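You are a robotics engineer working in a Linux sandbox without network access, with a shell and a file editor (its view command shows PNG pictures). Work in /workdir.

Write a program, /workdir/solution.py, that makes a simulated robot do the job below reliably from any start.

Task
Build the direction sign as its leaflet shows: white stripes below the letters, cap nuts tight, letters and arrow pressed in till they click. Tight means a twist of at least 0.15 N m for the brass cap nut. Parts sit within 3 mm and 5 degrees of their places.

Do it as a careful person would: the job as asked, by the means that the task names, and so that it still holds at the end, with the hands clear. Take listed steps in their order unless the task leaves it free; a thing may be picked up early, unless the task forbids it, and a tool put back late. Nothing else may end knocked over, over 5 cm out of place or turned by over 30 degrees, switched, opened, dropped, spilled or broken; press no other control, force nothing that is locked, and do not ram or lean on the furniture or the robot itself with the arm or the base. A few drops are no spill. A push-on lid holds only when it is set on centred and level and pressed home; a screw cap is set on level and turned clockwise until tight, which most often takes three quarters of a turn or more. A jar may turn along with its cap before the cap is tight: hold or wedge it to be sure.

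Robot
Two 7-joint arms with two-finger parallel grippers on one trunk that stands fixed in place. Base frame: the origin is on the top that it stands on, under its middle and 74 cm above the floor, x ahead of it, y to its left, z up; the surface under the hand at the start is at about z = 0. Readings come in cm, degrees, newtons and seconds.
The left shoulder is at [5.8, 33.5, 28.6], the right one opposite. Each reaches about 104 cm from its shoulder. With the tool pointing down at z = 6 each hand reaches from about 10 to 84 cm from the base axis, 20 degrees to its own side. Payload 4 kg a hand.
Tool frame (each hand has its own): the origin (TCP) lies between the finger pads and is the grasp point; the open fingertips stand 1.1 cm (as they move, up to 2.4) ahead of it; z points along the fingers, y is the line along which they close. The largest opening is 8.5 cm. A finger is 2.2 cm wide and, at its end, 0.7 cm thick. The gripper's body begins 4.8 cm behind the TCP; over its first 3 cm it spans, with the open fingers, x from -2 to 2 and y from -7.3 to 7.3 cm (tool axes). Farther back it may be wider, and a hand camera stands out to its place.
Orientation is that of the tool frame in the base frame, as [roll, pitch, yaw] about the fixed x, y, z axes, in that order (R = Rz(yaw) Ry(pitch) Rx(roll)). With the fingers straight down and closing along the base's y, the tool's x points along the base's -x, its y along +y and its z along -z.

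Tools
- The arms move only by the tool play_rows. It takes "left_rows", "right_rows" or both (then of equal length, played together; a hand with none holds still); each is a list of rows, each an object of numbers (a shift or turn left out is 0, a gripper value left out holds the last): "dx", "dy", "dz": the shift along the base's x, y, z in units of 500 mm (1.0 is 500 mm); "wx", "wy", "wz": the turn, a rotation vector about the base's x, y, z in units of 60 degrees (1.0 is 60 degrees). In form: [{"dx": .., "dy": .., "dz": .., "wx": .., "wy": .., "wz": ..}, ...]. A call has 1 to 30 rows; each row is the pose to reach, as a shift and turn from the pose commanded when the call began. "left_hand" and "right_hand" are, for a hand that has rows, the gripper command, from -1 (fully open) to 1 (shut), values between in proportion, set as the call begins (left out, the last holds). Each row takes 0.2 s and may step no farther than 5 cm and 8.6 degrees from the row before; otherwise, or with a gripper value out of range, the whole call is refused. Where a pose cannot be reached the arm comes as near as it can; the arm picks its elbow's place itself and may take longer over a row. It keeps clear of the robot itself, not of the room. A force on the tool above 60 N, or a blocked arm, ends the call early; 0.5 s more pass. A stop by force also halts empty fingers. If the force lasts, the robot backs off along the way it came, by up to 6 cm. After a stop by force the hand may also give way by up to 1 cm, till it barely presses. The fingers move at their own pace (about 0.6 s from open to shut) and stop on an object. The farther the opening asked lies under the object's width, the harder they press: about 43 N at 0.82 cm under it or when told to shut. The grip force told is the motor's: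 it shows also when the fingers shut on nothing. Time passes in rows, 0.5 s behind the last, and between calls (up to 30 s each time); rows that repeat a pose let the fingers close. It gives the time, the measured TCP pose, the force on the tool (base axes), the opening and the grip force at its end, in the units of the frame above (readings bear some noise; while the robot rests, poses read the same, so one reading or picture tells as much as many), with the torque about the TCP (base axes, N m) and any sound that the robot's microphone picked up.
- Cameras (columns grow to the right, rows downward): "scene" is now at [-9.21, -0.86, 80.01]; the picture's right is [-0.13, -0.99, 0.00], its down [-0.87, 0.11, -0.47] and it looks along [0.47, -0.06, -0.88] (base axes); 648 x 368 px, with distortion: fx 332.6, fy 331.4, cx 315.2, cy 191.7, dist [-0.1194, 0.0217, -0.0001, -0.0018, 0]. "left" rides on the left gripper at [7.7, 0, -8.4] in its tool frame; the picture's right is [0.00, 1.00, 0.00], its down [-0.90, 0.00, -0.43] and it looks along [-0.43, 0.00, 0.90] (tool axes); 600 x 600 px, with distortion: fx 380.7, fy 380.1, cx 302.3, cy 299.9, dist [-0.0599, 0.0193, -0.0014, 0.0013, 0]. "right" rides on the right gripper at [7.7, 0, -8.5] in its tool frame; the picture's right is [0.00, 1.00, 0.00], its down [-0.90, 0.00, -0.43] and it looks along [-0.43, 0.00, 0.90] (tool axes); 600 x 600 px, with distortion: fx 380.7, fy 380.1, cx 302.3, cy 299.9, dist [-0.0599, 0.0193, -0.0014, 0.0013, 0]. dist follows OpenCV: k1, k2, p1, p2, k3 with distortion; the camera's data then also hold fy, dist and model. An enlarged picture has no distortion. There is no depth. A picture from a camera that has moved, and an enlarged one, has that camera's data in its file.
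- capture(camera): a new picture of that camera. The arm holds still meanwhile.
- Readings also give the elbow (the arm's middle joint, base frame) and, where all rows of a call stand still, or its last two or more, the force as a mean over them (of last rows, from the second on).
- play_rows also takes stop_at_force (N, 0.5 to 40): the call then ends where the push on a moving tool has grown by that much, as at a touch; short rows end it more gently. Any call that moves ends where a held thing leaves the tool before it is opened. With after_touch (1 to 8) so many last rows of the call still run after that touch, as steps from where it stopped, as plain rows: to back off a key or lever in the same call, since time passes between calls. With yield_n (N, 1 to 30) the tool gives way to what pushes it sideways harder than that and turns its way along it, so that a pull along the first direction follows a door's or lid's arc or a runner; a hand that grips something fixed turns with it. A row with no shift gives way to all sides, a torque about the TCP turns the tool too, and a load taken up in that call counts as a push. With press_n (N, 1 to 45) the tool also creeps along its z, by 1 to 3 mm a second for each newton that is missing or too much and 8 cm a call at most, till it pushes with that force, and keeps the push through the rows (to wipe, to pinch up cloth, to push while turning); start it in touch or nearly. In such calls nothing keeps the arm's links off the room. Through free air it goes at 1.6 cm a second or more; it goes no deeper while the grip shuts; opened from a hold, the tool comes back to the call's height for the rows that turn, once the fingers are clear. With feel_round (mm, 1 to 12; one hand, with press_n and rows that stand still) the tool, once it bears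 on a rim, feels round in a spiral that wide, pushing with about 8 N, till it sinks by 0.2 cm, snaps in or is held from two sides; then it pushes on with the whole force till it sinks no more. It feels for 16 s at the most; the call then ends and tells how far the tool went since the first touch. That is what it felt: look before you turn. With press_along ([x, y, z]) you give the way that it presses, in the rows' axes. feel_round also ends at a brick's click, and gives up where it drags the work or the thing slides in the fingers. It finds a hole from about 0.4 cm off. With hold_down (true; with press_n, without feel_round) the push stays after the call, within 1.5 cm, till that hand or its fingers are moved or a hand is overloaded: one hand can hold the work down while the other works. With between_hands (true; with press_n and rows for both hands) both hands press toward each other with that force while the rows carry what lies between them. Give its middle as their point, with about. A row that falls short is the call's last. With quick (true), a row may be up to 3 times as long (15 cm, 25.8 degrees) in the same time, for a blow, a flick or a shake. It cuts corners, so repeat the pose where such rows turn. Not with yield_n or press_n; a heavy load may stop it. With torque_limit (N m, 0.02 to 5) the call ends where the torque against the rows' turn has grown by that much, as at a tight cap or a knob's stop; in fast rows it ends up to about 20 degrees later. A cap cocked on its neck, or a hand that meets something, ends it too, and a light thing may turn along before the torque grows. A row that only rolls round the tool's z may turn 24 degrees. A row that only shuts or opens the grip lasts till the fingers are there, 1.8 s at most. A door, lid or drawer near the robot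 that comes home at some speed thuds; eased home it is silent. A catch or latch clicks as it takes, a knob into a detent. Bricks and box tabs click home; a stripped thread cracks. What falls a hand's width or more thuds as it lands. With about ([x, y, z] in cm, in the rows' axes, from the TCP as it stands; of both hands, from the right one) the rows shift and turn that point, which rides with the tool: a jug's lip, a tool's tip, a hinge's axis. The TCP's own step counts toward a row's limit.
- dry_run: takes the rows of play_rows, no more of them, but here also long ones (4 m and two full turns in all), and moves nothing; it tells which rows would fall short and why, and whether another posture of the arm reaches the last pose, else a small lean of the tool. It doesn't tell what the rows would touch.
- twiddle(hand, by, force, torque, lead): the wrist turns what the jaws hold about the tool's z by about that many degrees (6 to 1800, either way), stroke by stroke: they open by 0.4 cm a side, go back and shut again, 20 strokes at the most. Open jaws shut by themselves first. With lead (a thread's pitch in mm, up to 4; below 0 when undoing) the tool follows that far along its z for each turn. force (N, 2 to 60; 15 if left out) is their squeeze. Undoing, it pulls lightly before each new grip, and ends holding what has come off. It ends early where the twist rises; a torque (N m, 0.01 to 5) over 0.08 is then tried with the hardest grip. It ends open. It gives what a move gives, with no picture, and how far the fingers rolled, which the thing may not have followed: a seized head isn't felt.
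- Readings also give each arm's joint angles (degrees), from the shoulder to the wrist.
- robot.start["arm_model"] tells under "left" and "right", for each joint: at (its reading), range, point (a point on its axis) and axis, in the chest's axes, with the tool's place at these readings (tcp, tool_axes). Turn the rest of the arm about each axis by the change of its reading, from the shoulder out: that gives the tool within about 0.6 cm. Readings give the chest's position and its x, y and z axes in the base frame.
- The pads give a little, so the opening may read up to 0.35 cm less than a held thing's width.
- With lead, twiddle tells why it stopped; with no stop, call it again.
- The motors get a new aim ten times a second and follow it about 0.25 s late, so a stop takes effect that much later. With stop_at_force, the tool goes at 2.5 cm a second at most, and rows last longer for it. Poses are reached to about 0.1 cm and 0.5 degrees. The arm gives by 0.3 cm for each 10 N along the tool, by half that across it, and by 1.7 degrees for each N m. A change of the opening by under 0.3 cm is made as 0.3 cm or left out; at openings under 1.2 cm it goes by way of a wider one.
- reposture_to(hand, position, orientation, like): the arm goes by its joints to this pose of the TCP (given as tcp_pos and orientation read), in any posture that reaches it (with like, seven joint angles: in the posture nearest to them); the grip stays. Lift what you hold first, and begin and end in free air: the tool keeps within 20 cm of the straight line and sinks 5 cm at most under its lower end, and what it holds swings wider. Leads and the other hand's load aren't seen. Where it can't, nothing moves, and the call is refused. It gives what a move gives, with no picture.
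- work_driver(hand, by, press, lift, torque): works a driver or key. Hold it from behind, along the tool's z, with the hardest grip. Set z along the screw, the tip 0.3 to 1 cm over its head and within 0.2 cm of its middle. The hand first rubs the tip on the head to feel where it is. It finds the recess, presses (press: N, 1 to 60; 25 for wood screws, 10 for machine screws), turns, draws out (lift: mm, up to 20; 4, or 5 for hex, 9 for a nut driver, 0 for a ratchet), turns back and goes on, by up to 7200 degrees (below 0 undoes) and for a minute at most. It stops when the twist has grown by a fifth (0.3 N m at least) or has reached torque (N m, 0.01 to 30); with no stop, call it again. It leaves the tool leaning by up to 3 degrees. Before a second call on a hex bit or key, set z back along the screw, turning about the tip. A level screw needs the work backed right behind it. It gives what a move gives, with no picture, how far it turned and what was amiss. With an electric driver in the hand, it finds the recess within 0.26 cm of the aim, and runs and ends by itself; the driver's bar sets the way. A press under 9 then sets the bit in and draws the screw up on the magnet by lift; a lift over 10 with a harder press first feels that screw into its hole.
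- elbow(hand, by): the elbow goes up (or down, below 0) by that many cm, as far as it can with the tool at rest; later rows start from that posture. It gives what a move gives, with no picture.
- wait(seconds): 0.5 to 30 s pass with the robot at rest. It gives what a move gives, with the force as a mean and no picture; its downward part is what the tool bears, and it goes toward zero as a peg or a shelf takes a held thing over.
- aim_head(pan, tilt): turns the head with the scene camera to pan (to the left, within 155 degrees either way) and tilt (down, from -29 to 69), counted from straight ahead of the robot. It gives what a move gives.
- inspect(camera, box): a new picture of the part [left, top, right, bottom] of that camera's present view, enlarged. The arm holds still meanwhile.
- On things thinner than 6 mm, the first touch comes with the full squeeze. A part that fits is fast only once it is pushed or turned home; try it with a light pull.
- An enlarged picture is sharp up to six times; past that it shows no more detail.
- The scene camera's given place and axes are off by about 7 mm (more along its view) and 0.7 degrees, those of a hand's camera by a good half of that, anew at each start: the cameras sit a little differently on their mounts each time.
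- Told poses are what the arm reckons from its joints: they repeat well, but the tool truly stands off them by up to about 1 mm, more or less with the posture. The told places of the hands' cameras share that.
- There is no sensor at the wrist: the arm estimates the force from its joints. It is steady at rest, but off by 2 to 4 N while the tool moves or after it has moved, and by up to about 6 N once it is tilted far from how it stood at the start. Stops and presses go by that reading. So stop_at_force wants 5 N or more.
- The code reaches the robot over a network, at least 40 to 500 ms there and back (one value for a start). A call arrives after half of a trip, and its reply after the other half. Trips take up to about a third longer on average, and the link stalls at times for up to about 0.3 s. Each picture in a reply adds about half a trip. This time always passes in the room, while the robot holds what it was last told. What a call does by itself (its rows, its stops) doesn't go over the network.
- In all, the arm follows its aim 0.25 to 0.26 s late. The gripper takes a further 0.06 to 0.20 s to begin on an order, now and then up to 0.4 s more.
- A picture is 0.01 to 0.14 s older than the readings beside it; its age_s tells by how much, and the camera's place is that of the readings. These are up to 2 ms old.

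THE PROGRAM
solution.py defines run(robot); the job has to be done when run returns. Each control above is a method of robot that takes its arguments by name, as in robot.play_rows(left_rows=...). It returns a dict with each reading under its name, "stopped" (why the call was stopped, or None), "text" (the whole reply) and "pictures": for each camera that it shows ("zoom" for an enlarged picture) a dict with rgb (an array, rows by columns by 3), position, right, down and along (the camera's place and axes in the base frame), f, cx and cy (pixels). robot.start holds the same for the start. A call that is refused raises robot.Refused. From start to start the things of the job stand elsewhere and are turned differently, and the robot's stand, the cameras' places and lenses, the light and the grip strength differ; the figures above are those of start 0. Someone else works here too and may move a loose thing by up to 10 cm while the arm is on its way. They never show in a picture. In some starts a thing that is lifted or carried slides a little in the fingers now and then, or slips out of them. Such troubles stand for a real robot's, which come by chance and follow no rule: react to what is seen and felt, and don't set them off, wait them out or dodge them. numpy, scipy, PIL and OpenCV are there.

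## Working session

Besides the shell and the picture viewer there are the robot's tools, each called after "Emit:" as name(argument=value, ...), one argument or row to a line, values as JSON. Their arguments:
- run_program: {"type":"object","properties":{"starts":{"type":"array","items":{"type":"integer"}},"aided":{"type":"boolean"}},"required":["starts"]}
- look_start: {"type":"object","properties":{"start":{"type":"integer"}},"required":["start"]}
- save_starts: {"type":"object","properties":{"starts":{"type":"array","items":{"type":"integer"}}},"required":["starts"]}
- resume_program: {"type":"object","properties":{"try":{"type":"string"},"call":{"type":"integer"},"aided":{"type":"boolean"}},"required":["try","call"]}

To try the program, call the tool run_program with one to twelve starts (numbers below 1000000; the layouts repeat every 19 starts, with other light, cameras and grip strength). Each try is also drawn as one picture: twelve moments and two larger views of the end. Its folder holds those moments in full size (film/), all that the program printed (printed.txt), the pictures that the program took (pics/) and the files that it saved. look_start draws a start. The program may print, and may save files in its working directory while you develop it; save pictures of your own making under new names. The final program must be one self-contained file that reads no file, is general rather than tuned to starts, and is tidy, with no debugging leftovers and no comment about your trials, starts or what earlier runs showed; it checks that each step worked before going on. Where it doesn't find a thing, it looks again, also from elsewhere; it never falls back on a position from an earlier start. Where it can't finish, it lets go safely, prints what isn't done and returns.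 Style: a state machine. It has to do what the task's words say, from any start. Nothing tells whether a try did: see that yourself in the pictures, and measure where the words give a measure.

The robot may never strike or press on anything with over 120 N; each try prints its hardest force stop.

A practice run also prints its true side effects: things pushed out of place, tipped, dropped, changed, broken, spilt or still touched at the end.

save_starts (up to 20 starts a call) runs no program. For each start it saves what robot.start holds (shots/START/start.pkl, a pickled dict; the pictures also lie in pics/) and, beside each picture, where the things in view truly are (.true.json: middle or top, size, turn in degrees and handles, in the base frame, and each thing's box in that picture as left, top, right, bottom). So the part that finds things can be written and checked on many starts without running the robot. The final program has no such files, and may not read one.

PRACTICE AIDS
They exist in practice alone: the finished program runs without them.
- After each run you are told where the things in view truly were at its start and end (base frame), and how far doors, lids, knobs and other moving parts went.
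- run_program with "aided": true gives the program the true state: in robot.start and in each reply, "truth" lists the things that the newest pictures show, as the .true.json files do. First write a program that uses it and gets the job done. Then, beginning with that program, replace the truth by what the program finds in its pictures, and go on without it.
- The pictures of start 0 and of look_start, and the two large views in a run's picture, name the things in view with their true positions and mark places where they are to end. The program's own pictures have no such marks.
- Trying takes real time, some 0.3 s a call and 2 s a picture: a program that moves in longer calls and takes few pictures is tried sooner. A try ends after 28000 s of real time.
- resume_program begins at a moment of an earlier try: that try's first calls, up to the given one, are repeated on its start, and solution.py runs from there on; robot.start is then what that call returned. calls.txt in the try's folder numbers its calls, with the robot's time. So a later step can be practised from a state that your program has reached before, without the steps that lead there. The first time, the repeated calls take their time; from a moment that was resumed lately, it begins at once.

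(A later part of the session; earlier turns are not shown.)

```bash
cd /workdir && wc -l src/*.py && cat mk.sh
```

```text
   31 src/00_debug.py
   91 src/10_geometry.py
  137 src/20_arm.py
  125 src/25_pictures.py
  315 src/30_body.py
  181 src/40_shapes.py
  109 src/45_fitting.py
   77 src/50_bench.py
  204 src/55_grasps.py
   80 src/60_finding.py
  161 src/62_small.py
  194 src/70_eyes.py
 1705 total
#!/bin/bash
# ./mk.sh [exp.py]: debug build; ./mk.sh -f: final build without the DEBUG lines
cd /workdir
if [ "$1" = -f ]; then cat src/[1-9]*.py | grep -v '^ *DEBUG' > solution.py
else cat src/[1-9]*.py src/00_debug.py > solution.py; cp solution.py dev/sol.py; for f in "$@"; do cat "$f" >> solution.py; done; fi
python3 -m py_compile solution.py && wc -l solution.py
```

```bash
cd /workdir && cat src/00_debug.py src/10_geometry.py src/20_arm.py src/25_pictures.py
```

```text
import pickle, time, os
np.set_printoptions(precision=3, suppress=True, linewidth=200, legacy="1.25")
DEBUG_LEVEL = 1
DEBUG_STATE = {"calls": 0, "clock": 0.0, "file": None, "t0": time.time(), "truth": None}
def DEBUG(*a, level=1):
    f = DEBUG_STATE["file"]
    if f is None:
        if level <= DEBUG_LEVEL: print(*a)
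    else:
        print(f"{'  ' * (level - 1)}[{DEBUG_STATE['calls']} {DEBUG_STATE['clock']:.0f}s]", *a, file=f, flush=True)
def DEBUG_PIC(name, picture, items=(), cover=()):
    if DEBUG_STATE["file"] is None: return
    im = picture.rgb.copy()
    for sh, T in items:
        e = Edges(picture, sh, T, 0.03, cover); s = e.match(T)[2]
        for (u, v), w in zip(e.pixels, s): cv2.circle(im, (int(u * 16), int(v * 16)), 20, (0, 200, 0) if w > .5 else (255, 0, 0), -1, cv2.LINE_AA, 4)
    cv2.imwrite(f"d{DEBUG_STATE['calls']:04d}_{name}.jpg", im[:, :, ::-1])
class DebugRobot:
    def __init__(self, robot):
        self.real, self.start, self.Refused = robot, robot.start, robot.Refused
        DEBUG_STATE["file"] = open("log.txt", "w"); DEBUG_STATE["truth"] = robot.start.get("truth")
    def __getattr__(self, name):
        f = getattr(self.real, name)
        def g(**k):
            DEBUG_STATE["calls"] += 1
            r = f(**k)
            DEBUG_STATE["clock"] = r.get("clock", DEBUG_STATE["clock"]); DEBUG_STATE["truth"] = r.get("truth", DEBUG_STATE["truth"])
            if r.get("stopped") or r.get("sound") or r.get("sounds") or name == "twiddle": DEBUG("   ", name, "stopped:", r.get("stopped"), "|", [l for l in r["text"].split("\n") if not l.startswith(("left_", "right_", "chest", "head", "clock", "truth"))])
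            return r
        return g
import copy
import functools
import itertools
import math

import cv2
import numpy as np
from scipy.spatial import ConvexHull
from scipy.spatial.transform import Rotation

# Lengths are in cm, angles in degrees, poses are 4 x 4 matrices in the robot's base frame.

HANDS = ("left", "right")
UP = np.array([0, 0, 1.0])


# ---------------------------------------------------------------- geometry

def turn(vector):
    """Rotation matrix of a rotation vector."""
    return cv2.Rodrigues(np.radians(np.asarray(vector, float)))[0]


def turn_vector(matrix):
    return Rotation.from_matrix(matrix[..., :3, :3]).as_rotvec(degrees=True)


def pose(position=(0, 0, 0), rotation=None):
    result = np.eye(4)
    result[:3, 3] = position
    if rotation is not None:
        result[:3, :3] = rotation
    return result


def spin(x=0.0, y=0.0, z=0.0):
    return pose(rotation=turn((x, y, z)))


def shift(x=0.0, y=0.0, z=0.0):
    return pose((x, y, z))


def inverse(frame):
    return pose(-frame[:3, :3].T @ frame[:3, 3], frame[:3, :3].T)


def apply(frame, points):
    return np.asarray(points, float) @ frame[:3, :3].T + frame[:3, 3]


def unit(vectors):
    vectors = np.asarray(vectors, float)
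    return vectors / np.maximum(np.linalg.norm(vectors, axis=-1, keepdims=True), 1e-9)


def heading(frame):
    return math.degrees(math.atan2(frame[1, 0], frame[0, 0]))


def angle_between(a, b):
    return math.degrees(math.acos(np.clip(unit(a) @ unit(b), -1, 1)))


def distance(a, b):
    return float(np.linalg.norm(a[:3, 3] - b[:3, 3]))


def ramp(values, zero, one):
    return np.clip((values - zero) / (one - zero), 0, 1)


def box_gap(points, low, high):
    """Signed distance of points from an axis-parallel box."""
    outside = np.maximum(np.asarray(low) - points, points - np.asarray(high))
    return np.linalg.norm(np.maximum(outside, 0), axis=-1) + np.minimum(outside.max(axis=-1), 0)


def pointing_down(position, yaw=0.0, tilt=0.0):
    """Tool pose with the fingers down. At yaw 0 the hand camera is on the robot's side and
    looks ahead; a positive tilt raises the camera's side of the hand."""
    return pose(position) @ spin(z=yaw) @ spin(y=180) @ spin(y=tilt)


def apply_each(frames, point):
    return frames[:, :3, :3] @ np.asarray(point, float) + frames[:, :3, 3]


def tool_pose(reading, hand):
    rotation = Rotation.from_euler("xyz", reading[hand + "_orientation"], degrees=True).as_matrix()
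    return pose(reading[hand + "_tcp_pos"], rotation)

# ---------------------------------------------------------------- the arms

# Spheres (x, y, z, radius) round the hand in the tool frame; the finger pads are treated apart.
HAND_SPHERES = np.array([
    (0, 0, -24, 4.5), (0, 0, -19, 4.5), (0, 0, -15, 4.3), (0, 0, -11, 4.0), (0, 0, -7, 2.8),
    (5.6, 2.5, -15, 2.3), (5.6, -2.5, -15, 2.3), (8.2, 0, -10.5, 2.2), (-4.4, 0, -9.6, 1.7), (-4.4, 0, -11.5, 1.7),
    (0, 5.0, -6.5, 2.4), (0, -5.0, -6.5, 2.4), (0, 4.6, -3, 2.1), (0, -4.6, -3, 2.1)], float)
# Spheres along the links: (joint from, joint to, fraction, radius).
LINK_SPHERES = np.array([
    (1, 3, 0.0, 6.5), (1, 3, 0.2, 5.0), (1, 3, 0.4, 4.8), (1, 3, 0.6, 4.8), (1, 3, 0.8, 5.0),
    (3, 5, 0.0, 6.5), (3, 5, 0.25, 4.8), (3, 5, 0.5, 4.2), (3, 5, 0.75, 4.2), (3, 5, 1.0, 5.2)])
MAST_SPHERES = np.array(
    [(0, 0, 0, 5.2), (0, 0, 4, 5.0), (4, 1.2, 9, 2.4), (4, -1.2, 9, 2.4), (-5, 0, 9, 4.0), (-10, 0, 82, 8.0)]
    + [(2.3 - 0.265 * z, 0, z, 2.5) for z in range(9, 76, 3)], float)
FINGER_WIDTH, FINGER_THICKNESS, FULL_OPENING = 2.2, 0.7, 8.52


def finger_reach(opening):
    """How far the fingertips stand ahead of the TCP."""
    return math.sqrt(5.715 ** 2 - (opening / 2 - 0.55) ** 2) - 3.28


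class Arm:
    """Kinematics of one arm; the methods take many postures at once."""

    def __init__(self, name, start):
        model = start["arm_model"][name]
        chest = pose(start["chest position"], np.array(start["chest axes"]).T)
        self.name = name
        self.at = np.array(model["at"])
        self.limits = np.array(model["range"])
        self.points = apply(chest, model["point"])
        self.axes = unit(np.array(model["axis"]) @ chest[:3, :3].T)
        self.tool = chest @ pose(model["tcp"], Rotation.from_matrix(np.array(model["tool_axes"]).T).as_matrix())
        points, axes, tool = (value[0] for value in self.chain(np.zeros(7)))
        self.signs = np.sign(axes[:, 1] + axes[:, 2])
        self.shoulder = np.array([points[0, 0], points[0, 1], points[1, 2]])
        self.upper, self.fore = points[3, 2] - points[1, 2], points[5, 2] - points[3, 2]
        self.hand_length = tool[2, 3] - points[5, 2]
        self.foot_spheres = np.array([(*self.shoulder[:2], z, 4.8) for z in range(0, 25, 4)])
        self.load = np.zeros((0, 4))

    def chain(self, postures):
        """Joint points, joint axes and tool poses."""
        postures = np.atleast_2d(postures)
        count = len(postures)
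        turns = Rotation.from_rotvec(((postures - self.at)[..., None] * self.axes).reshape(-1, 3), degrees=True)
        turns = turns.as_matrix().reshape(count, 7, 3, 3)
        frame = np.tile(np.eye(4), (count, 1, 1))
        step = frame.copy()
        points, axes = np.empty((count, 7, 3)), np.empty((count, 7, 3))
        for j in range(7):
            points[:, j] = frame[:, :3, :3] @ self.points[j] + frame[:, :3, 3]
            axes[:, j] = frame[:, :3, :3] @ self.axes[j]
            step[:, :3, :3] = turns[:, j]
            step[:, :3, 3] = self.points[j] - turns[:, j] @ self.points[j]
            frame = frame @ step
        return points, axes, frame @ self.tool

    def spheres(self, postures):
        """Centres (postures x spheres x 3) and radii of the spheres round the links, hand and load."""
        points, _, tools = self.chain(postures)
        first, second = points[:, LINK_SPHERES[:, 0].astype(int)], points[:, LINK_SPHERES[:, 1].astype(int)]
        links = first + (second - first) * LINK_SPHERES[:, 2, None]
        carried = np.concatenate([HAND_SPHERES, self.load])
        hand = carried[:, :3] @ tools[:, :3, :3].transpose(0, 2, 1) + tools[:, None, :3, 3]
        return np.concatenate([links, hand], axis=1), np.r_[LINK_SPHERES[:, 3], carried[:, 3]]

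    def outline_spheres(self, posture, with_hand):
        """Spheres close enough together to tell what the arm hides."""
        centres, radii = self.spheres(posture)
        spheres, links = np.c_[centres[0], radii], len(LINK_SPHERES)
        halfway = (spheres[:links - 1] + spheres[1:links]) / 2
        return np.concatenate([spheres[:None if with_hand else links], halfway])

    def settle(self, postures, target):
        """Newton steps from the postures to the tool pose; also tells which of them got there."""
        postures = np.array(np.atleast_2d(postures), float)
        for step in range(7):
            points, axes, tools = self.chain(postures)
            twist = np.radians(turn_vector(target[:3, :3] @ tools[:, :3, :3].transpose(0, 2, 1)))
            error = np.c_[target[:3, 3] - tools[:, :3, 3], 30 * twist]
            reached = np.abs(error).max(axis=1) < 0.03
            if reached.all() or step == 6:
                break
            jacobian = np.concatenate([np.cross(axes, tools[:, None, :3, 3] - points), 30 * axes], axis=2)
            normal = jacobian.transpose(0, 2, 1) @ jacobian + 0.05 * np.eye(6)
            postures += np.clip(np.degrees((jacobian @ np.linalg.solve(normal, error[..., None]))[..., 0]), -20, 20)
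        return postures, reached

    def follow(self, posture, poses):
        """The postures that the arm will take along a row of tool poses, or None where it cannot."""
        postures = []
        for target in poses:
            (posture,), (reached,) = self.settle(posture, target)
            if not reached or self.limit_room(posture) < 1.5:
                return None
            postures.append(posture)
        return np.array(postures)

    def limit_room(self, postures):
        return np.minimum(postures - self.limits[:, 0], self.limits[:, 1] - postures).min(axis=-1)

    def span(self, target):
        """The line from the shoulder to the wrist at a tool pose, if the arm can span it."""
        line = target[:3, 3] - self.hand_length * target[:3, 2] - self.shoulder
        return line if 23.5 < np.linalg.norm(line) < self.upper + self.fore - 0.25 else None

    def postures_for(self, target):
        """Postures that reach a tool pose, with the elbow's swivel from its highest place."""
        line = self.span(target)
        if line is None:
            return np.zeros((0, 7)), np.zeros(0)
        line, span = unit(line), np.linalg.norm(line)
        swivels = np.array([0, 12, -12, 25, -25, 40, -40, 55, -55, 70, -70], float)
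        up = unit(np.array([0, 0, 1.0]) - line[2] * line)
        out = np.cos(np.radians(swivels))[:, None] * up + np.sin(np.radians(swivels))[:, None] * np.cross(line, up)
        rise = math.acos((self.upper ** 2 + span ** 2 - self.fore ** 2) / (2 * self.upper * span))
        bend = 180 - math.degrees(math.acos((self.upper ** 2 + self.fore ** 2 - span ** 2) / (2 * self.upper * self.fore)))
        upper, hinge = math.cos(rise) * line + math.sin(rise) * out, np.cross(out, line)
        elbow = np.stack([np.cross(hinge, upper), hinge, upper], axis=2)
        wrist = (elbow @ turn((0, bend, 0))).transpose(0, 2, 1) @ target[:3, :3] @ turn((0, 0, 180))
        guesses = np.c_[self.euler(elbow), np.full(len(swivels), bend), self.euler(wrist)]
        behind = np.abs(guesses[:, 2]) > 95
        guesses[behind, :3] = guesses[behind, :3] * (1, -1, 1) + (180, 0, 180)
        postures, reached = self.settle((guesses * self.signs + 180) % 360 - 180, target)
        keep = reached & (self.limit_room(postures) > 2)
        return postures[keep], swivels[keep]

    @staticmethod
    def euler(matrices):
        """Angles about z, y, z."""
        return np.degrees(np.c_[np.arctan2(matrices[:, 1, 2], matrices[:, 0, 2]),
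                                np.arccos(np.clip(matrices[:, 2, 2], -1, 1)),
                                np.arctan2(matrices[:, 2, 1], -matrices[:, 2, 0])])


# ---------------------------------------------------------------- pictures

class Camera:
    """A camera, with the correction of its told place that the program finds."""

    def __init__(self, name, start):
        self.name = name
        self.correction = np.eye(4)
        self.first = Picture(self, start["pictures"][name])
        self.mount = inverse(tool_pose(start, name)) @ self.first.told if name in HANDS else None

    def on(self, tool):
        """The frame of a hand camera at a tool pose."""
        return tool @ self.mount @ self.correction

    def box_round(self, tool, point, radius):
        local = apply(inverse(self.on(tool)), point)
        centre = self.first.pixels(local[None])[0]
        size = np.array(self.first.rgb.shape[1::-1])
        half = np.clip(radius * self.first.focal[0] / max(local[2], 1) * np.linalg.norm(local) / max(local[2], 1), 50, size.min() / 2)
        centre = np.clip(centre, half, size - half)
        return (*(centre - half), *(centre + half))


class Picture:
    def __init__(self, camera, data):
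        self.camera = camera
        self.rgb = np.ascontiguousarray(data["rgb"])
        axes = np.array([data["right"], data["down"], data["along"]], float).T
        self.told = pose(data["position"], Rotation.from_matrix(axes).as_matrix())
        self.focal = np.array([data["f"], data.get("fy", data["f"])])
        self.centre = np.array([data["cx"], data["cy"]])
        self.distortion = np.array(data.get("dist", np.zeros(5)), float)
        self.smoothed = {}
        self.cover = []                     # shapes and poses of what stands in the view
        self.spheres = np.zeros((0, 4))     # and the robot's arms and mast

    @property
    def frame(self):
        return self.told @ self.camera.correction

    @property
    def eye(self):
        return self.frame[:3, 3]

    def pixels(self, local):
        """Pixels of points in the camera's frame; those behind it or far aside land off the picture."""
        depth = np.maximum(local[..., 2], 1e-3)
        x, y = np.clip(local[..., 0] / depth, -1.5, 1.5), np.clip(local[..., 1] / depth, -1.5, 1.5)
        if self.distortion.any():
            k1, k2, p1, p2, k3 = self.distortion
            r2 = x * x + y * y
            gain = 1 + r2 * (k1 + r2 * (k2 + r2 * k3))
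            x, y = x * gain + 2 * p1 * x * y + p2 * (r2 + 2 * x * x), y * gain + p1 * (r2 + 2 * y * y) + 2 * p2 * x * y
        return np.stack([x, y], axis=-1) * self.focal + self.centre

    def project(self, points):
        return self.pixels(apply(inverse(self.frame), points))

    def inside(self, pixels, margin=2):
        return ((pixels > margin) & (pixels < np.array(self.rgb.shape[1::-1]) - 1 - margin)).all(axis=-1)

    def shows(self, points, cover=(), grow=0.08):
        """Which of the points lie in the picture with nothing in front of them."""
        eye = self.eye
        shown = self.inside(self.project(points), 4)
        centres = self.spheres[:, :3] - eye
        rays = points[shown] - eye
        along = np.clip(unit(rays) @ centres.T, 0, np.linalg.norm(rays, axis=1)[:, None])
        aside = np.sum(centres ** 2, axis=1) - 2 * along * (unit(rays) @ centres.T) + along ** 2
        shown[shown] = (aside > (self.spheres[:, 3] + grow) ** 2).all(axis=1)
        for shape, frame in (*cover, *self.cover):
            back = inverse(frame)
            shown[shown] = ~shape.hides(apply(back, points[shown]), apply(back, eye), grow)
        return shown

    def scale(self, point):
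        """Pixels to the centimetre at a point."""
        return self.focal[0] / max(apply(inverse(self.frame), point)[2], 1.0)

    def sample(self, pixels, blur=0.0):
        """Colours at a two-dimensional array of pixels."""
        blur = round(blur * 2) / 2
        if blur not in self.smoothed:
            image = self.rgb.astype(np.float32)
            self.smoothed[blur] = cv2.GaussianBlur(image, (0, 0), blur) if blur else image
        pixels = pixels.astype(np.float32)
        return cv2.remap(self.smoothed[blur], pixels[..., 0], pixels[..., 1], cv2.INTER_LINEAR,
                         borderMode=cv2.BORDER_REPLICATE)


class Plan:
    """A part of a picture redrawn as seen from straight above, on a level plane."""

    def __init__(self, picture, low, high, height, scale):
        self.picture, self.low, self.scale, self.height = picture, np.array(low, float), scale, height
        self.columns, self.rows = np.ceil((np.array(high) - self.low) * scale).astype(int)
        self.coarse = self.places(np.stack(np.meshgrid(np.arange(-3, self.columns + 6, 3), np.arange(-3, self.rows + 6, 3)), axis=-1))
        self.cells = self.places(np.moveaxis(np.indices((self.rows, self.columns))[::-1], 0, -1))
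        self.visible = self.clear_of((), 0.4)
        blur = 0.4 * picture.scale(self.coarse.mean(axis=(0, 1))) / scale
        logs = np.log(picture.sample(self.refined(picture.project(self.coarse)), np.clip(blur, 1, 4)) + 8)
        self.colours = np.stack([logs[..., 2] - logs[..., 0], logs[..., 1] - logs[..., 0], logs.mean(axis=-1)])

    def refined(self, coarse):
        rows, columns = (np.indices((self.rows, self.columns), np.float32) + 3) / 3
        return cv2.remap(coarse.astype(np.float32), columns, rows, cv2.INTER_LINEAR)

    def clear_of(self, cover, grow):
        return self.refined(self.picture.shows(self.coarse.reshape(-1, 3), cover, grow).reshape(self.coarse.shape[:2])) > 0.6

    def places(self, pixels):
        xy = np.asarray(pixels) / self.scale + self.low
        return np.concatenate([xy, np.full((*xy.shape[:-1], 1), self.height)], axis=-1)

    def pixels(self, points):
        """Where points of any height show on the plan."""
        eye = self.picture.eye
        rays = points - eye
        return (eye[:2] + rays[..., :2] * ((self.height - eye[2]) / rays[..., 2:]) - self.low) * self.scale

    def unlike(self, table):
        """How much bluer, greener and brighter than the cells that show the table each cell is."""
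        return self.colours - np.median(self.colours[:, table], axis=1)[:, None, None]
```

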